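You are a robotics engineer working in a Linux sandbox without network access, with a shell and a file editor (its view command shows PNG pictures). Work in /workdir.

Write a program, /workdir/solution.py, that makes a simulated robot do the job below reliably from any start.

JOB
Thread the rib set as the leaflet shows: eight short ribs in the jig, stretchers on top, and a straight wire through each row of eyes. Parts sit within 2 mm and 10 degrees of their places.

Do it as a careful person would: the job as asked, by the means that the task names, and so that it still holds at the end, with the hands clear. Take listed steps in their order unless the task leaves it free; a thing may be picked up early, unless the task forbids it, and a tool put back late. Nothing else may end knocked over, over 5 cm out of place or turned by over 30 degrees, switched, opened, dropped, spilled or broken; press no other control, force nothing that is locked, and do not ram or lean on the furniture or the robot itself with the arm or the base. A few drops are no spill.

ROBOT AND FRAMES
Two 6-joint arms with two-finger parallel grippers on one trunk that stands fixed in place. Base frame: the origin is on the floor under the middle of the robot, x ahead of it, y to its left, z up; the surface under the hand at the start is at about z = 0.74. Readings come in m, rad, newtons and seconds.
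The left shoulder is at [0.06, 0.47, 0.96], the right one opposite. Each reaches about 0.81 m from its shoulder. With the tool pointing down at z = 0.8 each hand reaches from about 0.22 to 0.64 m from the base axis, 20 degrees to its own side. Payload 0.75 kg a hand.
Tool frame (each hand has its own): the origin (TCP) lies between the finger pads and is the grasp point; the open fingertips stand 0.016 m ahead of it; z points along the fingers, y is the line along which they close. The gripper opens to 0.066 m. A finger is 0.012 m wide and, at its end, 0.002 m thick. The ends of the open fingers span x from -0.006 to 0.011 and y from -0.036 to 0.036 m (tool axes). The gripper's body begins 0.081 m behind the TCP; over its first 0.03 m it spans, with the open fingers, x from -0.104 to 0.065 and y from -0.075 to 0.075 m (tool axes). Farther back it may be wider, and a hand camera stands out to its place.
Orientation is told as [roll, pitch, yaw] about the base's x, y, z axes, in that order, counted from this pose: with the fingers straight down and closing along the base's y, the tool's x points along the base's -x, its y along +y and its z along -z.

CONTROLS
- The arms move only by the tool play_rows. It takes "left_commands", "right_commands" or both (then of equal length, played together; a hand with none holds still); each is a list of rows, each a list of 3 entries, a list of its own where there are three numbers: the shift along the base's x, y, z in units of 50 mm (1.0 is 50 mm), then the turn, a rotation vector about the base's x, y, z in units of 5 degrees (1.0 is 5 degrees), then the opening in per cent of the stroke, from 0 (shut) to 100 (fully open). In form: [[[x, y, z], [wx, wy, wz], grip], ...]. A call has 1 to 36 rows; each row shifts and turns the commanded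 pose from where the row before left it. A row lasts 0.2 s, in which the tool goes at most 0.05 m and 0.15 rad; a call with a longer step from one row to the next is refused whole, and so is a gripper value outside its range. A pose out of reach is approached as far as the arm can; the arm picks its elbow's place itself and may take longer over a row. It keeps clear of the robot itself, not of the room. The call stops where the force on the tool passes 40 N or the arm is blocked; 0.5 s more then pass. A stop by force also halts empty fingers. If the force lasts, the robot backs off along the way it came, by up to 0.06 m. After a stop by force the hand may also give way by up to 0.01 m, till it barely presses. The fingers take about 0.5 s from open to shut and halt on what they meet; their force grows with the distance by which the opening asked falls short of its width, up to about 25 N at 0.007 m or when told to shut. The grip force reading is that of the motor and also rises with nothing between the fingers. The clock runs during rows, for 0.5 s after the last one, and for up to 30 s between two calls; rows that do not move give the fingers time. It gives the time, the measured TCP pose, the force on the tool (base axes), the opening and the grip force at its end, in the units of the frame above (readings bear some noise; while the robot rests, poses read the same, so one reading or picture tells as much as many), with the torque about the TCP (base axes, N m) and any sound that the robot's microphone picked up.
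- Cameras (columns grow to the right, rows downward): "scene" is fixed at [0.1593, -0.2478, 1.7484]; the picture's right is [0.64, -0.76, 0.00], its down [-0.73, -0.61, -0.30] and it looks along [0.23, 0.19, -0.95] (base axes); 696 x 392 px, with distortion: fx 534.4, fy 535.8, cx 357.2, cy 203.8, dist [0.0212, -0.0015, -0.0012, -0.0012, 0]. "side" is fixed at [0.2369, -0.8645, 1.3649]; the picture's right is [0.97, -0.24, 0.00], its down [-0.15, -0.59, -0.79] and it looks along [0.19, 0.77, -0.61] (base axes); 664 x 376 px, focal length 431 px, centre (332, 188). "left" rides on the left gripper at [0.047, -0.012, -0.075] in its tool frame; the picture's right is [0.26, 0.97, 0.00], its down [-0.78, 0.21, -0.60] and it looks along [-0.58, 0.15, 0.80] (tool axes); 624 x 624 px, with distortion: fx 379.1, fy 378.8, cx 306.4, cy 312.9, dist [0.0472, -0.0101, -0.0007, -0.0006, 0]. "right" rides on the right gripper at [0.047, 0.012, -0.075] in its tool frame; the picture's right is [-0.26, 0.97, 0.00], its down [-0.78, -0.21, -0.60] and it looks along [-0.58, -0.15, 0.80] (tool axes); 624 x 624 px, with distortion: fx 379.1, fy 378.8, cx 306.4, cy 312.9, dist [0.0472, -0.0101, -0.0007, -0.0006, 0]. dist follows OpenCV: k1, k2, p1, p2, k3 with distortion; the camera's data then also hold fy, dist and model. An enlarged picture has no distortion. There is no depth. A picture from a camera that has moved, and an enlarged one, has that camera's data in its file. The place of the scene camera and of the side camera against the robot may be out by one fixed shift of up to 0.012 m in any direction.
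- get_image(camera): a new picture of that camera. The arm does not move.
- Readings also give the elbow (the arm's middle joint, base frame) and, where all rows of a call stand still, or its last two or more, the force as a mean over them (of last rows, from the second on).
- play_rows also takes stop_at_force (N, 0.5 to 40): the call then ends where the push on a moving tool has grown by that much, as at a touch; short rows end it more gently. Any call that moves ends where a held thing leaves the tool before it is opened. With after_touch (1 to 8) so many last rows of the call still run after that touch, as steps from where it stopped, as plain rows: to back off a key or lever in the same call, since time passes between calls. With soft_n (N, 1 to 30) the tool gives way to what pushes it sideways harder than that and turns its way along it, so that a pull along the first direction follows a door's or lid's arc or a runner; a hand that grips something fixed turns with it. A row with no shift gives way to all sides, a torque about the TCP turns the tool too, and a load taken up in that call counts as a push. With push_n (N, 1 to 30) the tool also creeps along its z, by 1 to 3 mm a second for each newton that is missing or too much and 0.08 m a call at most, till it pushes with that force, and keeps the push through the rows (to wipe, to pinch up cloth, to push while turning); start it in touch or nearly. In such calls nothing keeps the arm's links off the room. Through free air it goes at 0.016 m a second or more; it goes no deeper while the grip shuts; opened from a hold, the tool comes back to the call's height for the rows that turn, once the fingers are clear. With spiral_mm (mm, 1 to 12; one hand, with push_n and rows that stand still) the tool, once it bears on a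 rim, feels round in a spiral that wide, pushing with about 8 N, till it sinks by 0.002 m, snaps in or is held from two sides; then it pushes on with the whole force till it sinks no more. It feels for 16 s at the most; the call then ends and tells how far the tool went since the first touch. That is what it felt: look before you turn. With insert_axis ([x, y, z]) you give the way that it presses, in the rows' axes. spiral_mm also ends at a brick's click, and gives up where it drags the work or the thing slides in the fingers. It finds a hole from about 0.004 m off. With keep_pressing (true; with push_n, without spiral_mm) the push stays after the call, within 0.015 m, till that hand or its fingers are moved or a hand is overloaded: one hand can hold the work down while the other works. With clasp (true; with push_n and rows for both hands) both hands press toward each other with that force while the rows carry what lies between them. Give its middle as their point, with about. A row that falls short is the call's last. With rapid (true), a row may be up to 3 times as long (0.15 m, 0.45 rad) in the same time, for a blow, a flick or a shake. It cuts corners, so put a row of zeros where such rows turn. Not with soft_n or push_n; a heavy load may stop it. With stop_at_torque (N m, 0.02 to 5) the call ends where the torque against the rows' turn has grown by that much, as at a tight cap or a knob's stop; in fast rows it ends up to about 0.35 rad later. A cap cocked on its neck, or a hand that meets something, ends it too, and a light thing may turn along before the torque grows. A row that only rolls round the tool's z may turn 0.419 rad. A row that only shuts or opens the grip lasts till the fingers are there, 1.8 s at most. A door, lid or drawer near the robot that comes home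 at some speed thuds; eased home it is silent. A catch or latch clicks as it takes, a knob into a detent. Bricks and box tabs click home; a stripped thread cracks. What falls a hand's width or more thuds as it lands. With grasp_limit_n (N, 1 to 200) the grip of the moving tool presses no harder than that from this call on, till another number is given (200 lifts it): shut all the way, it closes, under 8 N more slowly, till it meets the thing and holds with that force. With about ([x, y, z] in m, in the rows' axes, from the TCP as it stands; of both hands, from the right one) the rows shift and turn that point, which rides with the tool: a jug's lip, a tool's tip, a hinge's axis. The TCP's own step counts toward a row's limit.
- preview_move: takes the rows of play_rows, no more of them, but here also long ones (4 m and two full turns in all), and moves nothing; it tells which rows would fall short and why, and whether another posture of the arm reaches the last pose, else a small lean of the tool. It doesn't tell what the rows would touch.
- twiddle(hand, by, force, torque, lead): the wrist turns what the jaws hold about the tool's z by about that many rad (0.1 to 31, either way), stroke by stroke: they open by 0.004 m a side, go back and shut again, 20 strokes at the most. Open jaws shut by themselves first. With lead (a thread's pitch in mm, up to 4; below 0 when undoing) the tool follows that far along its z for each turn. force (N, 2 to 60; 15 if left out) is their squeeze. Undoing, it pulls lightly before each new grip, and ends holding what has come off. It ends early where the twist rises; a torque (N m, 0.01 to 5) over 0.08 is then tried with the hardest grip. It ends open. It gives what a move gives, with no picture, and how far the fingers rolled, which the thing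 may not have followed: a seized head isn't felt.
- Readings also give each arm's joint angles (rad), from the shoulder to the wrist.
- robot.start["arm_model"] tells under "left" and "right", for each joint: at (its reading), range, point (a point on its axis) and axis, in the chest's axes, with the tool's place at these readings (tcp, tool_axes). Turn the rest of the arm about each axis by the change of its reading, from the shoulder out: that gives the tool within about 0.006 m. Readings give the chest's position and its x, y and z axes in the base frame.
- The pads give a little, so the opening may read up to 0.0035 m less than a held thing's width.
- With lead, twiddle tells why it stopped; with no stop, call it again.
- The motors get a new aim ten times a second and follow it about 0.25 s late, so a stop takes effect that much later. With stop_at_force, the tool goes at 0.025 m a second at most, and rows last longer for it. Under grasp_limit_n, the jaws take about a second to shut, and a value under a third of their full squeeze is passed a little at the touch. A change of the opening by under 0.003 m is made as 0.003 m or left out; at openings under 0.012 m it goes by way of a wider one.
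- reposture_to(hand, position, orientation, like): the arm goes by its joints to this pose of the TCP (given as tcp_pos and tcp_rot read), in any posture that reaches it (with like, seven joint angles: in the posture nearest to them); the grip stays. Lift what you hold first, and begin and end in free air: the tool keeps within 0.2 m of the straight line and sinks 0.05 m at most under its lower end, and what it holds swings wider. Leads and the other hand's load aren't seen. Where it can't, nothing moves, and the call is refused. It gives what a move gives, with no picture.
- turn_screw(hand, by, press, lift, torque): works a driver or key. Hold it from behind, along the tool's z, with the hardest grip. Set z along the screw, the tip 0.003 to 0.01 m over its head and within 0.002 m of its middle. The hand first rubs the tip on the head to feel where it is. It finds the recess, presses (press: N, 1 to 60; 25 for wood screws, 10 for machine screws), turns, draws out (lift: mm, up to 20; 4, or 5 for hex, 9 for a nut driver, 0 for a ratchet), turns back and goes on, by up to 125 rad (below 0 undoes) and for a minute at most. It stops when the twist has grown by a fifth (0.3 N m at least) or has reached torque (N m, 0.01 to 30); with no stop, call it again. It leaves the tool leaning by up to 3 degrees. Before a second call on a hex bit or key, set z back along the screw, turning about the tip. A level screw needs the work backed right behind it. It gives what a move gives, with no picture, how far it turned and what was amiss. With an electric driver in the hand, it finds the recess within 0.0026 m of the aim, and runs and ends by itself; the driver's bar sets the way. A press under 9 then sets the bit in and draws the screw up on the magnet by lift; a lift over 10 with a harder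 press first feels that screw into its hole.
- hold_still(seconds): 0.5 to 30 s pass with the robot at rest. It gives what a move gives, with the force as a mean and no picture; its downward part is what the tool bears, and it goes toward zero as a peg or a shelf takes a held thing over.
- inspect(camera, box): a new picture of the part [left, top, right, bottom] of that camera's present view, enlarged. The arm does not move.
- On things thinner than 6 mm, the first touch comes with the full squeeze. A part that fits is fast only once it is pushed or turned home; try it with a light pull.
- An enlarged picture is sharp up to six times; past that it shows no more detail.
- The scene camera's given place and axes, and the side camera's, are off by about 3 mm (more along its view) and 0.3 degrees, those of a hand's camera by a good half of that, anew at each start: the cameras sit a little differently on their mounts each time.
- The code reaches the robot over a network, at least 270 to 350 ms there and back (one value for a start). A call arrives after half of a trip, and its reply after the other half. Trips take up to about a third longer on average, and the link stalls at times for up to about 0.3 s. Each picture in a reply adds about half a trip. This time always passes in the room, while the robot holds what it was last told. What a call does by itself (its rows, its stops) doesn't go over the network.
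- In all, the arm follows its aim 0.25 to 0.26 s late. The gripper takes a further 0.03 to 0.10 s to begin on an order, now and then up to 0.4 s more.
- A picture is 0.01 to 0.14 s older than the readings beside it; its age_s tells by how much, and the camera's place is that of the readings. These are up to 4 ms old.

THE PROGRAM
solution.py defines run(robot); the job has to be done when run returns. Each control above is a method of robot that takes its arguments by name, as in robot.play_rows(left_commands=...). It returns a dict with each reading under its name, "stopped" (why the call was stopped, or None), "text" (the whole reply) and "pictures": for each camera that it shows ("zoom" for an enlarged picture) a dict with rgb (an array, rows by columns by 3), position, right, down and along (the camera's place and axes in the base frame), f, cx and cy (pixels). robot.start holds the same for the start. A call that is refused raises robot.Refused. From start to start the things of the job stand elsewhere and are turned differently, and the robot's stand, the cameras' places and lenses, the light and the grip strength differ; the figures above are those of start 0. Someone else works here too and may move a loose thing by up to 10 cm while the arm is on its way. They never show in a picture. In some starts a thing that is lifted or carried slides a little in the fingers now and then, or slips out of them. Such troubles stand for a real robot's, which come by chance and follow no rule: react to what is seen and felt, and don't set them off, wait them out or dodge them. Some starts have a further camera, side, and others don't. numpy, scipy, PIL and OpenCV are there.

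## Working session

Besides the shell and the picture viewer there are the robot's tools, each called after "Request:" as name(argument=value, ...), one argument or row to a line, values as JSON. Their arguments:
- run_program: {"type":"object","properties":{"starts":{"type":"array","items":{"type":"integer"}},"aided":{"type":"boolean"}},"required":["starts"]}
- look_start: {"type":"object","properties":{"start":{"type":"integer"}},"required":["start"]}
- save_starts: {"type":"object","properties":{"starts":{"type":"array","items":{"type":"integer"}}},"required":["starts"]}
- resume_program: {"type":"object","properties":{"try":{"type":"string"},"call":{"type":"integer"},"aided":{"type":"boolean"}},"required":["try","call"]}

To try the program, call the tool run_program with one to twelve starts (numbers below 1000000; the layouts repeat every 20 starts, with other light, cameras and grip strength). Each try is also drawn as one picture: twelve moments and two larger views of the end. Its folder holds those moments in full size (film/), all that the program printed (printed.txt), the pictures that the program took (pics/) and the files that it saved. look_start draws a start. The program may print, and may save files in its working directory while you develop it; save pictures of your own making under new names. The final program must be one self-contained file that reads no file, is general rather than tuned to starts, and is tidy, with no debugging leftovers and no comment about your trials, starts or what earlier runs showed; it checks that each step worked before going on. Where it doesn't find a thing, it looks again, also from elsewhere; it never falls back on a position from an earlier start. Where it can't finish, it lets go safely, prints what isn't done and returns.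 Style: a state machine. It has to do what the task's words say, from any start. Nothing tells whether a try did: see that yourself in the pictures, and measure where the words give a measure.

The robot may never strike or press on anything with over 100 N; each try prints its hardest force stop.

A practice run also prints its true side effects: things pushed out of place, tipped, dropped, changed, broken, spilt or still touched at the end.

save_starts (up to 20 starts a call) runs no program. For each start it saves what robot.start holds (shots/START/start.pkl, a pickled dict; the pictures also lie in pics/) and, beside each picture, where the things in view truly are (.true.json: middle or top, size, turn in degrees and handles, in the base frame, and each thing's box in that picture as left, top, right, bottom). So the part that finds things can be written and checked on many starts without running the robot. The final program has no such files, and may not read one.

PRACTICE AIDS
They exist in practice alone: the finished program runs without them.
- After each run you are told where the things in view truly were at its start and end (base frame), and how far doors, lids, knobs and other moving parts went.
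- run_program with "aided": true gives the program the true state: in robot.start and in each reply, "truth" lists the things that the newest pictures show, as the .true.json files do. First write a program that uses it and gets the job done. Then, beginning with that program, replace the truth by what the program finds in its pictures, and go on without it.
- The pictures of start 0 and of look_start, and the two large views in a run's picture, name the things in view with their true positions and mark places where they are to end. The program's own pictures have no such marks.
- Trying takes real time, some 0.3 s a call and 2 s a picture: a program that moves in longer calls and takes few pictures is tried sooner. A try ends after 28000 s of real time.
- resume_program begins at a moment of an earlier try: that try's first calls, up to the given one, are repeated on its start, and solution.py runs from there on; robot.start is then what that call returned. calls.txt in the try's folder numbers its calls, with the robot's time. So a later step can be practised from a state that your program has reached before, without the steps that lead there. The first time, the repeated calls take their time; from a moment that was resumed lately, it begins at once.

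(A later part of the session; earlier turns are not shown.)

```bash
cd /workdir/runs; d=$(ls -d */ | tail -1); echo $d; grep -v standout $d/log.txt | awk '$1>=25' | sed 's/ sd \[.*//; s/ q \[.*//' | cut -c1-130
```

```text
007_start2/
  25  428.8   rows r 10 w 15.0 ff 0.0 F [-1.8, -0.6, 1.6] 
  25  428.8   move r at [ 576. -280.  774.] miss [-0.02 0.39 -0.25 |-2.0 -0.7 -5.8]
  26  428.8   fit 11 n 133 share 0.93 weak 0.78 [-0.20 -0.09 -0.66 |-3.2 0.7 -0.5]
  26  428.8   sight wire holder ok
  26  428.8   fit wire n 94 share 0.94 weak 0.93 [-0.01 0.13 -0.01 |0.0 0.1 0.5]
  26  428.8   part wire [-110.49   17.89   17.89  109.51   17.99   17.87] roll 0.0
  27  430.9   rows r 1 w 0.0 ff 31.9 F [-2.6, -0.9, 2.8] 
  28  432.9   rows r 5 w 0.0 ff 31.7 F [-0.9, 0.1, -2.6] 
  28  432.9   move r at [ 574. -279.  785.] miss [-0.43 -1.31 1.85 |8.3 1.9 6.5]
  28  432.9 STATE thread_wire slot None [('r', 26, -20)] real 93
  29  437.6   rows r 18 w 0.0 ff 31.8 F [-7.4, -4.1, 1.5] 
  29  437.6   travel r at [637. -87. 795.] miss [0.34 -2.82 0.32 |8.2 0.5 0.4]
  30  437.6   fit wire n 32 share 0.93 weak 0.92 [0.00 0.26 -0.38 |0.0 -0.9 -0.6]
  30  437.6   load in jig [ 132.94   16.46   43.16  133.24 -203.54   43.48] roll 32.5
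  30  437.6   fit 98 n 294 share 0.75 weak 0.69 [-0.17 0.23 -0.44 |-3.4 3.8 -1.1]
  30  437.6   sight jig ok
  31  442.0   rows r 12 w 0.0 ff 32.2 F [-4.1, -2.1, 1.6] 
  31  442.0   move r at [ 639. -190.  785.] miss [2.17 1.23 0.17 |-7.8 0.4 2.9]
  32  442.0   fit wire n 32 share 0.99 weak 0.99 [0.00 0.00 -0.01 |0.0 -0.2 -0.1]
  32  442.0   load in jig [ 136.39  -84.89   32.03  135.4  -304.87   34.7 ] roll 33.2
  33  443.9   rows r 2 w 0.0 ff 32.2 F [-0.1, 1.5, -0.7] 
  33  443.9   move r at [ 639. -191.  785.] miss [1.00 1.11 0.17 |-2.1 3.7 -1.6]
  34  445.3   rows r 2 w 0.0 ff 32.5 F [6.4, 3.4, -2.0] 
  34  445.3   move r at [ 639. -190.  785.] miss [2.19 0.88 -0.21 |0.2 9.9 1.9]
  35  446.7   rows r 2 w 0.0 ff 32.3 F [2.5, 0.2, -0.2] 
  35  446.7   move r at [ 639. -191.  785.] miss [1.07 1.10 -0.34 |-4.7 6.6 3.0]
  36  448.0   rows r 2 w 0.0 ff 32.4 F [-0.6, -0.7, -0.9] 
  36  448.0   move r at [ 638. -192.  784.] miss [-0.17 -0.43 -0.25 |0.3 0.2 6.5]
  37  450.2   rows r 6 w 0.0 ff 32.8 F [-5.9, -3.2, 1.5] 
  37  450.2   move r at [ 639. -191.  775.] miss [0.54 0.04 0.24 |0.7 1.9 3.0]
  38  452.3   rows r 6 w 0.0 ff 32.8 F [-5.4, -3.5, 3.1] 
  38  452.3   move r at [ 639. -178.  775.] miss [-1.32 0.49 0.24 |0.5 2.7 5.2]
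  39  452.3   fit wire n 33 share 0.99 weak 0.99 [0.09 0.02 -0.90 |0.2 -51.2 -0.7]
  39  452.3   PEEK pitch -51 yaw -1 hold [ 135.75 -201.13   23.05]
  40  455.8   rows r 10 w 0.0 ff 32.5 F [-5.8, -3.2, 2.2] 
  40  455.8   move r at [ 639. -148.  774.] miss [-2.84 0.56 -0.29 |-1.7 -0.8 11.8]
  41  455.8   fit wire n 33 share 0.99 weak 0.98 [0.15 0.04 -0.80 |0.2 -43.2 -0.6]
  41  455.8   PEEK pitch -43 yaw -1 hold [ 135.87 -172.75   23.16]
  42  459.6   rows r 11 w 0.0 ff 32.5 F [-5.4, -4.4, 1.9] 
  42  459.6   move r at [ 642. -118.  774.] miss [-5.83 2.79 0.33 |-9.7 0.0 16.2]
  43  459.6   fit wire n 32 share 0.94 weak 0.95 [0.03 0.00 0.42 |-0.1 25.6 0.3]
  43  459.6   PEEK pitch 26 yaw 0 hold [ 138.66 -143.26   23.31]
  44  463.4   rows r 11 w 0.0 ff 32.8 F [-6.5, -6.4, 2.7] 
  44  463.4   move r at [642. -86. 775.] miss [-4.96 3.00 -0.59 |-8.3 -5.1 17.2]
  45  463.4   fit wire n 32 share 0.96 weak 0.95 [0.04 0.01 0.49 |-0.1 30.5 0.4]
  45  463.4   PEEK pitch 30 yaw 0 hold [ 138.27 -111.78   24.43]
  46  463.4   fit 98 n 215 share 0.75 weak 0.60 [1.32 2.12 -0.53 |-1.4 -1.8 9.3]
  46  463.4   sight jig ok
  47  466.5   rows r 1 w 14.1 ff 0.1 F [1.1, 0.6, 0.1] 
  48  468.1   rows r 4 w 14.1 ff 0.0 F [6.1, 5.2, -3.1] 
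  48  468.1   move r at [644. -85. 792.] miss [0.71 2.28 -0.30 |-6.0 3.2 2.3]
  48  468.1 STATE push_wire slot None [('r', 26, -20)] real 160
  49  473.8   rows r 23 w 66.0 ff 0.0 F [1.0, 0.5, 1.5] 
  49  473.8   travel r at [ 630. -126.  820.] miss [1.22 0.96 0.23 |-1.4 2.2 2.9]
  50  473.8   fit 98 n 200 share 0.67 weak 0.43 [-0.07 -0.22 0.68 |4.6 -1.9 4.7]
  50  473.8   sight jig ok
  50  473.8   fit wire n 72 share 0.93 weak 0.87 [-1.10 0.04 0.66 |0.0 5.1 -33.1]
  50  473.8   part wire [ 138.69   22.04   22.52  131.4  -197.84   21.41] roll -0.0
  50  473.8   wire_end 1 7.5
  51  477.8   rows r 11 w 0.0 ff 23.8 F [-5.3, -1.4, 3.1] 
  51  477.8   travel r at [ 648. -191.  792.] miss [0.64 -0.80 0.17 |3.3 5.8 3.4]
  52  480.5   rows r 9 w 0.0 ff 24.1 F [-6.1, -3.1, 1.7] 
  52  480.5   move r at [ 648. -183.  770.] miss [0.89 0.96 1.03 |2.6 0.9 1.5]
  53  485.5   rows r 20 w 0.0 ff 24.1 F [-8.0, -5.1, 1.4] 
  53  485.5   move r at [649. -87. 773.] miss [-0.38 -1.17 0.10 |1.9 -4.1 3.7]
  55  487.8   rows r 4 w 0.0 ff 23.8 F [9.0, 5.1, -2.8] 
  55  487.8   move r at [649. -95. 777.] miss [-1.55 2.15 -0.85 |-6.9 -2.3 1.6]
  56  490.7   rows r 10 w 65.7 ff 0.1 F [0.4, 0.7, 1.1] 
  56  490.7   travel r at [635. -95. 820.] miss [-0.78 -0.42 -0.18 |2.1 -2.2 5.7]
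  57  490.7   fit 98 n 278 share 0.57 weak 0.44 [0.13 1.62 0.22 |-0.7 1.3 11.6]
  57  490.7   sight jig ok
  57  490.7   fit wire n 94 share 0.08 weak 0.04 [-0.36 0.37 6.28 |0.0 5.1 -31.6]
  57  490.7 PRINT the wire is not where it was
```

```bash
cd /workdir; ls; ls runs; wc -l src/*; cat src/p1_shapes.py
```

```text
__pycache__
an1.py
an2.py
an3.py
an4.py
an5.py
an6.py
ba0.py
ba1.py
build.sh
devlib.py
dv.py
e1.py
e2.py
err1.py
fing.py
fing2.py
fing3.py
fing4.py
fing5.py
fing6.py
hold1.py
hold2.py
hold3.py
jig2.py
kin0.py
kin1.py
models.py
mont.py
pics
plot.py
replay.py
runlib.py
runs
shapefit.py
shots
show.py
sim.py
solution.py
src
start0
t1.py
t10.py
t11.py
t12.py
t2.py
t3.py
t4.py
t5.py
t6.py
t7.py
t8.py
t9.py
tmp
vis0.py
vis1.py
vis2.py
wh1.py
002_start0
003_start0
004_start3
005_start0
005_start2
005_start3
006_start2
007_start2
    87 src/harness.py
  1265 src/main.py
   209 src/p1_shapes.py
   304 src/p2_vision.py
   334 src/p3_arm.py
   418 src/p4_job.py
  2617 total
"""Threads the rib set: eight ribs into the jig, then a wire through each row of eyes.

Lengths are in mm and poses are 4 x 4 matrices.  The hand cameras fit edge models of the jig, the holders and the
parts; from these fits the program learns how far each arm's readings lie from the truth, and from its own moves how
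far each arm trails its command.  The class Job at the end is the state machine.
"""
import functools
import itertools

import cv2
import numpy as np
from scipy.linalg import block_diag, cho_factor, cho_solve, eigh
from scipy.ndimage import gaussian_filter1d, maximum_filter1d
from scipy.optimize import linear_sum_assignment
from scipy.spatial import ConvexHull
from scipy.spatial.transform import Rotation


# ---------------------------------------------------------------------------------------------------------- poses

def pose(rot=None, at=(0, 0, 0)):
    out = np.eye(4)
    if rot is not None:
        out[:3, :3] = rot
    out[:3, 3] = at
    return out


def shift(x=0, y=0, z=0):
    return pose(None, (x, y, z))


def spin(axis, rad):
    """The rotation about the axis 0, 1 or 2."""
    out, a, b = np.eye(3), (axis + 1) % 3, (axis + 2) % 3
    out[a, a] = out[b, b] = np.cos(rad)
    out[b, a], out[a, b] = np.sin(rad), -np.sin(rad)
    return out


def turn(axis, degrees):
    return pose(spin("xyz".index(axis), np.radians(degrees)))


def inverse(t):
    return pose(t[:3, :3].T, -t[:3, :3].T @ t[:3, 3])


def apply(t, points):
    return np.asarray(points, float) @ t[:3, :3].T + t[:3, 3]


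def rotvec(rot):
    return Rotation.from_matrix(rot).as_rotvec()


def from_twist(x):
    return pose(Rotation.from_rotvec(x[3:]).as_matrix(), x[:3])


def to_twist(t):
    return np.r_[t[:3, 3], rotvec(t[:3, :3])]


def adjoint(t):
    """Carries a small twist from a pose's own frame to the frame that it is given in."""
    out = block_diag(t[:3, :3], t[:3, :3])
    out[:3, 3:] = np.cross(t[:3, 3], t[:3, :3].T).T
    return out


def spread(mm, rad):
    """The covariance of a twist with these standard deviations."""
    return np.diag(np.r_[np.ones(3) * mm, np.ones(3) * rad] ** 2)


def carry(t, cov):
    return adjoint(t) @ cov @ adjoint(t).T


def heading(t):
    return np.degrees(np.arctan2(t[1, 0], t[0, 0]))


def on_table(t):
    """The nearest pose that stands flat on the table."""
    return shift(t[0, 3], t[1, 3], TABLE) @ turn("z", heading(t))


# --------------------------------------------------------------------------------------------------------- shapes
# The jig and the holders have their origin on the table under their middle, and x along the parts that they hold.
# A rib has its origin on the rod's axis at the joint, x toward the top eye and z toward the stretcher.

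TABLE = 740.5
JIG_SLOTS = (3.5 - np.arange(8)) * 22.0         # from the left to the right
RACK_SLOTS = (3.5 - np.arange(8)) * 24.0
WIRE_SLOTS = (18.0, -18.0)
JIG_SEAT, RACK_SEAT, WIRE_SEAT = 21.45, 20.7, 17.9
COMBS = ((135.0, 26.46), (-115.0, 32.0))        # x and top of the comb for the top eyes and for the stretcher eyes
COMB_END, GROOVE_DEPTH = 96.0, 5.75
RIB_TIP, RIB_EYE, STRETCHER_EYE, STRETCHER_HEIGHT = -144.8, 135.0, -115.3, 5.45
WIRE_END, WIRE_RADIUS = 110.0, 0.6
PAD_MIDDLE, FINGER_END = 3.5, 16.7              # along the tool's x and z
FINGER_THICKNESS, FINGER_SLOPE = 1.74, 24.1     # at its end, and of its outer face in degrees

NOTHING, PLATE, COMB, FINGER, WOOD, ROD, METAL, WIRE, MASK = range(9)


class Shape:
    """A set of convex solids, each given by its corners and its stuff."""

    def __init__(self, solids):
        self.solids, edges = [], []
        for corners, stuff in solids:
            corners = np.asarray(corners, float)
            planes = ConvexHull(corners).equations
            planes = planes[np.unique(np.round(planes, 4) + 0.0, axis=0, return_index=True)[1]]
            touching = np.abs(corners @ planes[:, :3].T + planes[:, 3]) < 1e-4
            for a, b in itertools.combinations(range(len(planes)), 2):
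                both = corners[touching[:, a] & touching[:, b]]
                if len(both) > 1 and stuff != MASK:
                    along = both @ np.cross(planes[a, :3], planes[b, :3])
                    edges.append((both[along.argmin()], both[along.argmax()]))
            self.solids.append((corners, planes, stuff))
        self.edges = np.array(edges)


def block(x0, x1, y0, y1, z0, z1, lead=0, cut=(0, 0, 0, 0)):
    """The corners of a box whose four sides are cut back by `cut` over the top `lead` of its height."""
    layers = [(z0, (0, 0, 0, 0)), (z1, cut)] + [(z1 - lead, (0, 0, 0, 0))] * (lead > 0)
    return [(x, y, z) for z, (a, b, c, d) in layers for x in (x0 + a, x1 - b) for y in (y0 + c, y1 - d)]


def rod(x0, x1, z, radius):
    angles = (np.arange(8) + 0.5) * np.pi / 4
    return [(x, 1.03 * radius * np.cos(a), z + 1.03 * radius * np.sin(a)) for x in (x0, x1) for a in angles]


def eye(x, z):
    return [(x + 3.22 * np.cos(a), y, z + 3.22 * np.sin(a)) for y in (-1.17, 1.17) for a in np.arange(12) * np.pi / 6]


def teeth(slots, half_slot, half_length):
    """The stretches of a rail that its slots leave standing."""
    slots = np.sort(slots)
    return list(zip(np.r_[-half_length, slots + half_slot], np.r_[slots - half_slot, half_length]))


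def rib_mask(y, z, way=1):
    """Covers a rib in a slot, so that its holder is fitted alike with and without it."""
    parts = block(RIB_TIP, 138.3, -1.9, 1.9, -2, 3.3), block(-119, 6, -1.9, 1.9, 2, 8.8)
    return [(np.array(part) * (way, 1, 1) + (0, y, z), MASK) for part in parts]


def jig_shape():
    solids = [(block(-159.8, 159.8, -104.9, 104.9, 0, 5.4), PLATE),
              (block(-154, -145.25, -COMB_END, COMB_END, 5.4, 26.46, 4, (0, 3, 0, 0)), COMB)]
    for x, top in COMBS:
        solids.append((block(x - 11, x + 11, -COMB_END, COMB_END, 5.4, 17.5), COMB))
        for a, b in teeth(JIG_SLOTS, 1.79, COMB_END):
            solids += [(block(x - 11, x - 0.87, a, b, 17.5, top, 4, (0, 2.2, 2.47, 2.47)), COMB),
                       (block(x + 0.87, x + 11, a, b, 17.5, top, 4, (2.2, 0, 2.47, 2.47)), COMB),
                       (block(x - 0.87, x + 0.87, a, b, 17.5, top - GROOVE_DEPTH), COMB)]
        solids += [(block(x - 11, x - 5, y - 1.79, y + 1.79, 17.5, 19.9), COMB) for y in JIG_SLOTS]
    solids += [(block(138.47, 146, y - 1.79, y + 1.79, 17.5, 26.46, 4, (3, 0, 0, 0)), COMB) for y in JIG_SLOTS]
    return Shape(solids + [part for y in JIG_SLOTS for part in rib_mask(y, JIG_SEAT)])


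def rack_shape():
    solids = [(block(-150, 150, -102.5, 102.5, 0, 7.8), WOOD)]
    for x in (-90, 90):
        solids.append((block(x - 5, x + 5, -94, 94, 7.8, 19.2), WOOD))
        solids += [(block(x - 5, x + 5, a, b, 19.2, 28.1, 1.2, (0, 0, 0.85, 0.85)), WOOD)
                   for a, b in teeth(RACK_SLOTS, 1.8, 94)]
    return Shape(solids + [part for y in RACK_SLOTS for way in (1, -1) for part in rib_mask(y, RACK_SEAT, way)])


def wire_rack_shape():
    solids = [(block(-115, 115, -37.5, 37.5, 0, 7.6), WOOD)]
    for x in (-70, 70):
        solids.append((block(x - 4, x + 4, -28, 28, 7.6, 17.2), WOOD))
        solids += [(block(x - 4, x + 4, a, b, 17.2, 19.7, 1.3, (0, 0, 1.1, 1.1)), WOOD)
                   for a, b in teeth(WIRE_SLOTS, 1, 28)]
    return Shape(solids + [(block(-WIRE_END, WIRE_END, y - 1, y + 1, 17.2, 18.8), MASK) for y in WIRE_SLOTS])


def finger_solids(width, stuff, margin=0.0):
    outline = [(x, y, FINGER_END + margin) for x in (-1.42 - margin, 8.52 + margin)
               for y in (-margin, FINGER_THICKNESS + margin)]
    outline += [(x, y, -28.3) for x in (-17.4 - margin, 17.25 + margin) for y in (4.6 - margin, 21.9 + margin)]
    return [([(x, side * (width / 2 + y), z) for x, y, z in outline], stuff) for side in (-1, 1)]


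def knuckle_solids(width):
    outline = ((17, -26), (23.5, -38), (26.5, -48), (26.5, -70), (-28, -70), (-17, -26))
    return [([(x, side * (width / 2 + y), z) for x, z in outline for y in ((16 - z) * 0.085, 34)], MASK)
            for side in (-1, 1)]


@functools.lru_cache(None)
def hand_mask(width):
    return Shape(finger_solids(width, MASK, 0.7) + knuckle_solids(width))


RIB = Shape([(rod(-141, 132.1, 0, 1.5), ROD), (rod(-112.4, -5.85, STRETCHER_HEIGHT, 1.27), ROD),
             (eye(RIB_EYE, 0), METAL), (eye(STRETCHER_EYE, STRETCHER_HEIGHT), METAL),
             (rod(RIB_TIP, -141, 0, 1.45), METAL), (block(-5.85, 5.63, -1.64, 1.64, -1.85, 7.63), METAL)])
RIB_MASK = Shape(rib_mask(0, 0))
WIRE_MASK = Shape([(block(-WIRE_END, WIRE_END, -1, 1, -0.7, 0.9), MASK)])
```

```bash
cd /workdir; cat src/p2_vision.py
```

```text
# --------------------------------------------------------------------------------------------------------- vision

class View:
    """A picture with its camera.  `hidden` lists the shapes, with their poses to the camera, that cover parts of it."""

    def __init__(self, picture, place=None, hidden=()):
        self.rgb = np.asarray(picture["rgb"])
        self.height, self.width = self.rgb.shape[:2]
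        self.f = np.array([picture["f"], picture.get("fy") or picture["f"]], float)
        self.centre = np.array([picture["cx"], picture["cy"]], float)
        self.dist = np.zeros(5) if picture.get("dist") is None else np.array(picture["dist"], float)
        self.place = self.stated_place(picture) if place is None else place
        self.hidden = list(hidden)
        self.tone = np.log(cv2.GaussianBlur(self.rgb.astype(np.float32), (0, 0), 0.7) + 60)
        self.arm = self.joints = None

    @staticmethod
    def stated_place(picture):
        axes = np.array([picture["right"], picture["down"], picture["along"]], float).T
        return pose(Rotation.from_matrix(axes).as_matrix(), np.array(picture["position"]) * 1000)

    def project(self, points):
        x, y = np.moveaxis(points[..., :2] / np.maximum(points[..., 2:], 1e-3), -1, 0)
        r = np.minimum(x * x + y * y, 2.5)
        k1, k2, p1, p2, k3 = self.dist
        x, y, gain = np.clip(x, -5, 5), np.clip(y, -5, 5), 1 + r * (k1 + r * (k2 + r * k3))
        bent = [x * gain + 2 * p1 * x * y + p2 * (r + 2 * x * x), y * gain + p1 * (r + 2 * y * y) + 2 * p2 * x * y]
        return np.stack(bent, -1) * self.f + self.centre

    def inside(self, pixels, margin=3):
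        return ((pixels > margin) & (pixels < (self.width - 1 - margin, self.height - 1 - margin))).all(-1)

    def shows(self, points, others=()):
        """Which of the points, given to the camera, are in the picture and not covered."""
        points = np.reshape(points, (-1, 3))
        depth = cast(self.hidden + list(others), points / np.maximum(points[:, 2:], 1e-3))[0]
        return (points[:, 2] > 15) & self.inside(self.project(points)) & (depth > points[:, 2] - 0.3)

    def motion(self, points, normals):
        """How far each point moves along its normal in the picture for a twist in the camera's frame."""
        pull = np.c_[normals, -(normals * points[:, :2]).sum(1) / points[:, 2]] * (self.f[0] / points[:, 2:])
        return np.c_[pull, np.cross(points, pull)]

    def across(self, pixels, normals, reach):
        """The tones along each normal, from -reach to reach pixels."""
        offsets, along = np.arange(-reach, reach + 1), normals[:, ::-1] * (1, -1)
        return sum(sample(self.tone, (pixels + k * along)[:, None] + offsets[:, None] * normals[:, None])
                   for k in (-2, 0, 2)) / 3


def sample(image, pixels):
    pixels = pixels.astype(np.float32)
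    return cv2.remap(image, pixels[..., 0], pixels[..., 1], cv2.INTER_LINEAR, borderMode=cv2.BORDER_REPLICATE)


def cast(scene, rays):
    """The depth, normal and stuff of the first solid that each ray (x, y, 1) meets."""
    depth, normal, stuff = np.full(len(rays), np.inf), np.zeros((len(rays), 3)), np.zeros(len(rays), int)
    for shape, place in scene:
        origin, local = inverse(place)[:3, 3], rays @ place[:3, :3]
        for corners, planes, what in shape.solids:
            seen = apply(place, corners)
            near = np.arange(len(rays) if seen[:, 2].max() > 1 else 0)
            if seen[:, 2].min() > 1:
                flat = seen[:, :2] / seen[:, 2:]
                (x0, y0), (x1, y1) = flat.min(0), flat.max(0)
                near = np.flatnonzero((rays[:, 0] >= x0) & (rays[:, 0] <= x1) & (rays[:, 1] >= y0) & (rays[:, 1] <= y1))
            if len(near):
                slope = local[near] @ planes[:, :3].T
                slope[slope == 0] = 1e-12
                meet = -(planes[:, :3] @ origin + planes[:, 3]) / slope
                entries = np.where(slope < 0, meet, -np.inf)
                entry = entries.max(1)
                hit = (entry < np.where(slope > 0, meet, np.inf).min(1)) & (entry > 0) & (entry < depth[near])
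                near = near[hit]
                depth[near], normal[near], stuff[near] = entry[hit], planes[entries[hit].argmax(1), :3], what
    return depth, normal, stuff


def edge_tables():
    """For each pair of stuffs: the change of tone across their edge where it is known, and whether to use the edge."""
    change, usable = np.zeros((9, 9, 3)), np.ones((9, 9), bool)
    lighter, warmer = np.ones(3) / 3 ** 0.5, np.array([2, -1, -1]) / 6 ** 0.5
    for dark in (ROD, FINGER):
        change[dark], change[:, dark] = lighter, -lighter
    change[NOTHING, WOOD], change[WOOD, NOTHING] = warmer, -warmer
    usable[MASK] = usable[:, MASK] = False
    for smooth in (FINGER, ROD, METAL):
        usable[smooth, smooth] = False
    return change, usable


TONE_CHANGE, USABLE = edge_tables()


class Edges:
    """Points on those edges of a shape that a view should show."""

    def __init__(self, view, shape, place, others, gap=7):
        self.view = view
        a, b = apply(place, shape.edges[:, 0]), apply(place, shape.edges[:, 1])
        low, high = np.zeros(len(a)), np.ones(len(a))
        (left, top), (right, bottom) = -view.centre / view.f, ((view.width, view.height) - view.centre) / view.f
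        for plane in ((0, 0, 1, -15), (1, 0, -left, 0), (-1, 0, right, 0), (0, 1, -top, 0), (0, -1, bottom, 0)):
            da, db = a @ plane[:3] + plane[3], b @ plane[:3] + plane[3]
            cross = da / np.where(da == db, 1e-9, da - db)
            low, high = np.where(da < 0, np.maximum(low, cross), low), np.where(db < 0, np.minimum(high, cross), high)
            high[(da < 0) & (db < 0)] = -1
        a, b = (a + (b - a) * low[:, None])[high > low], (a + (b - a) * high[:, None])[high > low]
        span = (b[:, :2] / b[:, 2:] - a[:, :2] / a[:, 2:]) * view.f[0]
        length = np.linalg.norm(span, axis=1)
        count = np.where(length > 4, np.maximum(1, length // gap), 0).astype(int)
        i = np.repeat(np.arange(len(a)), count)
        part = (np.arange(len(i)) - np.repeat(np.cumsum(count) - count, count) + 0.5) / count[i]
        part = part * a[i, 2] / (part * a[i, 2] + (1 - part) * b[i, 2])
        points, normals = a[i] + (b - a)[i] * part[:, None], span[i, ::-1] * (-1, 1) / length[i, None]
        aside = np.c_[normals, np.zeros(len(i))] / view.f[0]
        rays = np.concatenate([points / points[:, 2:] + aside * step for step in (-1.5, -0.02, 0.02, 1.5)])
        depth, face, stuff = cast([(shape, place), *others, *view.hidden], rays)
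        depth, face, stuff = depth.reshape(4, -1), face.reshape(4, -1, 3), stuff.reshape(4, -1)
        alike, flat = stuff[:-1] == stuff[1:], np.abs(face[:-1] - face[1:]).sum(2) < 0.3
        keep = (np.abs(depth[1:3].min(0) - points[:, 2]) < 0.5) & alike[0] & alike[2]
        keep &= ~alike[1] | (flat[0] & ~flat[1] & flat[2])
        keep &= USABLE[stuff[1], stuff[2]] & view.inside(view.project(points))
        self.points, self.normals = apply(inverse(place), points[keep]), normals[keep]
        self.pixels, self.stuff = view.project(points[keep]), stuff[1:3, keep]

    def __len__(self):
        return len(self.points)

    def strength(self, reach):
        """How much of an edge of the right kind there is at each offset from -reach - 1 to reach + 1."""
        tones = self.view.across(self.pixels, self.normals, reach + 2)
        step, wanted = tones[:, 2:] - tones[:, :-2], TONE_CHANGE[self.stuff[0], self.stuff[1]]
        signed = np.einsum("ijk,ik->ij", step, wanted)
        return np.where(wanted.any(1)[:, None], signed, np.linalg.norm(step, axis=2)) / 1.73


class Ridges:
    """Points on the axis of a wire where a view should show it, as a thin bright line."""

    def __init__(self, view, shape, place, others, stations=np.linspace(4 - WIRE_END, WIRE_END - 4, 140)):
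        points = np.outer(stations, (1, 0, 0))
        self.shown = view.shows(apply(place, points), others)
        self.view, self.points = view, points[self.shown]
        seen = apply(place, self.points)
        self.pixels = view.project(seen)
        along = view.project(seen + place[:3, 0]) - self.pixels
        self.normals = along[:, ::-1] * (-1, 1) / np.linalg.norm(along, axis=1, keepdims=True)
        self.flank = np.minimum(np.rint(WIRE_RADIUS * view.f[0] / seen[:, 2] + 1.5), 12).astype(int)

    def __len__(self):
        return len(self.points)

    def strength(self, reach):
        """How much brighter than both its flanks each offset from -reach - 1 to reach + 1 is."""
        light = self.view.across(self.pixels, self.normals, reach + 13).mean(2)
        rows, at = np.arange(len(light))[:, None], np.arange(12, 2 * reach + 15)
        flanks = [light[rows, at + way * self.flank[:, None]] for way in (-1, 1)]
        return light[:, at] - np.maximum(*flanks)


def wire_end(view, place, way, others):
    """How far a wire's end at this side reaches past where `place` has it, or None if the view doesn't show that."""
    past = np.arange(-30, 30, 0.25)
    line = Ridges(view, None, place, others, way * (WIRE_END + past))
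    if len(line) < 40:
        return None
    past, bright = past[line.shown], line.strength(1).max(1)
    last = np.cumsum(np.minimum(bright, 0.14) - 0.07).argmax()
    clear = 10 < last < len(past) - 10 and past[last + 10] - past[last - 10] < 5.5
    return past[last] + 0.5 if clear else None


def summits(strength):
    middle = strength[:, 1:-1]
    return np.where((middle > strength[:, :-2]) & (middle >= strength[:, 2:]), middle, 0)


def candidates(strength, reach):
    """The offsets of the four strongest peaks on each line, and how much each can be trusted."""
    peaks, rows = summits(strength), np.arange(len(strength))[:, None]
    order = np.argsort(-peaks, 1)[:, :4]
    a, b, c = (strength[rows, order + k] for k in range(3))
    fine = np.clip(0.5 * (a - c) / np.minimum(a - 2 * b + c, -1e-6), -0.5, 0.5)
    return order - reach + fine, np.clip((peaks[rows, order] - 0.012) / 0.04, 0, 1)


def search(strength, motion, reach, rng):
    """The unit-normal step that lays the points on the strongest peaks, by a cross-entropy search."""
    chosen = rng.permutation(len(motion))[:400]
    score = np.sqrt(np.clip((summits(strength[chosen]) - 0.012) / 0.12, 0, 1)).astype(np.float32)
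    motion, offsets = motion[chosen].astype(np.float32), np.arange(2 * reach + 1)
    pool = rng.normal(size=(2500, 6)) * 1.3
    for blur in np.geomspace(max(reach / 6, 1.5), 1.2, 7):
        soft = (score[:, None] * np.exp(-0.5 * ((offsets[:, None] - offsets) / blur) ** 2).astype(np.float32)).max(2)
        soft -= 0.7 * soft.mean(1, keepdims=True)
        soft[:, [0, -1]] = 0
        at = np.clip(np.rint(pool.astype(np.float32) @ motion.T).astype(int) + reach, 0, 2 * reach)
        value = soft.ravel()[at + np.arange(len(soft)) * len(offsets)].mean(1) - 0.002 * (pool ** 2).sum(1)
        best = pool[np.argsort(-value)[:40]]
        step = np.linalg.cholesky(np.linalg.inv(motion.T @ motion / len(motion) / (0.45 * blur) ** 2 + 4 * np.eye(6)))
        pool = np.r_[best, np.repeat(best, 20, 0) + rng.normal(size=(800, 6)) @ step.T]
    return best[0]


class Fit:
    """Fits a shape to one or more views, from a guess of its pose with a covariance in the shape's own frame.

    `sights` pairs each view with the pose of the guess's frame to its camera.  `share` is the part of the expected
    edges that was found, and `weakest` that part among the edges that fix the worst-supported direction.
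    """

    TRUST = 1.5     # in one edge point, per square pixel

    def __init__(self, shape, sights, guess, cov, others=(), kind=Edges):
        self.shape, self.sights, self.others, self.kind = shape, sights, others, kind
        self.pose, self.info, self.count, self.share, self.weakest = guess, np.zeros((6, 6)), 0, 0.0, 0.0
        rng, prior = np.random.default_rng(0), np.linalg.inv(cov)
        for scale in (1, 0.3):
            marks, root = self.marks(), np.linalg.cholesky(cov) * scale
            if not marks:
                return
            motion = self.motion(marks) @ root
            reach = int(min(70, 3.2 * np.percentile(np.linalg.norm(motion, axis=1), 85)))
            if reach > 3:
                strength = np.concatenate([part.strength(reach + 2) for part, _ in marks])
                self.pose = self.pose @ from_twist(root @ search(strength, motion, reach + 2, rng))
        for reach in (5, 3):
            marks = self.marks()
            if not marks:
                return
            offsets, trust = candidates(np.concatenate([part.strength(reach) for part, _ in marks]), reach)
            for width in np.maximum(np.array([0.6, 0.45, 0.33, 0.25, 0.2]) * reach, 1):
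                miss = offsets - self.moved(marks)[:, None]
                weight = trust / (1 + (miss / width) ** 2) ** 2
                miss, weight = miss[np.arange(len(miss)), weight.argmax(1)], weight.max(1)
                motion = self.motion(marks)
                self.info = self.TRUST * motion.T @ (motion * weight[:, None])
                pull = self.TRUST * motion.T @ (weight * miss) - prior @ to_twist(inverse(guess) @ self.pose)
                self.pose = self.pose @ from_twist(np.linalg.solve(self.info + prior, pull))
        self.count, self.share, self.weights, self.found = len(weight), weight.mean(), weight, marks
        self.weakest = eigh(self.info + prior, self.TRUST * motion.T @ motion + prior, eigvals_only=True)[0]
        self.cov = np.linalg.inv(self.info + prior)

    def marks(self):
        marks = [(self.kind(view, self.shape, frame @ self.pose, [(s, frame @ t) for s, t in self.others]), frame)
                 for view, frame in self.sights]
        return [(part, frame) for part, frame in marks if len(part) > 3]

    def motion(self, marks):
        return np.concatenate([part.view.motion(apply(frame @ self.pose, part.points), part.normals)
                               @ adjoint(frame @ self.pose) for part, frame in marks])

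    def moved(self, marks):
        return np.concatenate([((part.view.project(apply(frame @ self.pose, part.points)) - part.pixels)
                                * part.normals).sum(1) for part, frame in marks])


class ColourMap:
    """The table from above, as several views show it: how much each cell looks like table, wood or bare metal."""

    CELL, CORNER, SIZE = 4.0, np.array([130.0, -680.0]), (160, 330)
    TINTS = {"table": (0.0, 0.0), "wood": (0.62, -0.2), "metal": (0.33, 0.24)}      # red and blue, against the table

    def __init__(self, views):
        cells = self.CORNER + self.CELL * np.stack(np.indices(self.SIZE), -1)
        ground = np.dstack([cells, np.full(self.SIZE, TABLE + 7)])
        self.votes = {name: np.zeros(self.SIZE, np.float32) for name in self.TINTS}
        total = np.full(self.SIZE, 0.3, np.float32)
        for view in views:
            points = apply(inverse(view.place), ground)
            colour = np.log(sample(cv2.blur(view.rgb, (3, 3)), view.project(points)) + 4.0)
            tint, light = colour[..., [0, 2]] - colour[..., [1]], colour[..., 1]
            seen = view.shows(points).reshape(self.SIZE)
            green = seen & (tint[..., 0] < -0.18) & (tint[..., 1] < -0.08) & (light > 3.8)
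            if green.sum() < 200:
                continue
            tint, light = tint - np.median(tint[green], 0), light - np.median(light[green])
            away = np.stack([np.linalg.norm(tint - centre, axis=-1) for centre in self.TINTS.values()])
            seen &= (away.min(0) < 0.25) & (light > np.where(away.argmin(0) == 2, -0.1, -0.6))
            for k, name in enumerate(self.TINTS):
                self.votes[name] += seen & (away.argmin(0) == k)
            total += seen
        for name in self.TINTS:
            self.votes[name] /= total

    def find(self, tint, half_length, half_width):
        """The best place for a board of this tint and size with table around it, and its score up to 1."""
        radius = int((np.hypot(half_length, half_width) + 30) / self.CELL)
        grid = self.CELL * (np.stack(np.indices((2 * radius + 1,) * 2), -1) - radius)
        inner = 2 * self.votes[tint] - sum(self.votes.values())
        outer = self.votes["table"] - self.votes[tint]
        best = (-1, None)
        for angle in np.arange(-90, 90, 2.5):
            beyond = (np.abs(grid @ turn("z", angle)[:2, :2]) - (half_length, half_width)).max(-1)
            score = sum(0.5 * cv2.filter2D(votes, -1, (part / part.sum()).astype(np.float32), borderType=0)
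                        for votes, part in ((inner, beyond < -2), (outer, (beyond > 2) & (beyond < 26))))
            if score.max() > best[0]:
                x, y = self.CORNER + self.CELL * np.array(np.unravel_index(score.argmax(), self.SIZE))
                best = (float(score.max()), shift(x, y, TABLE) @ turn("z", angle))
        return best
```

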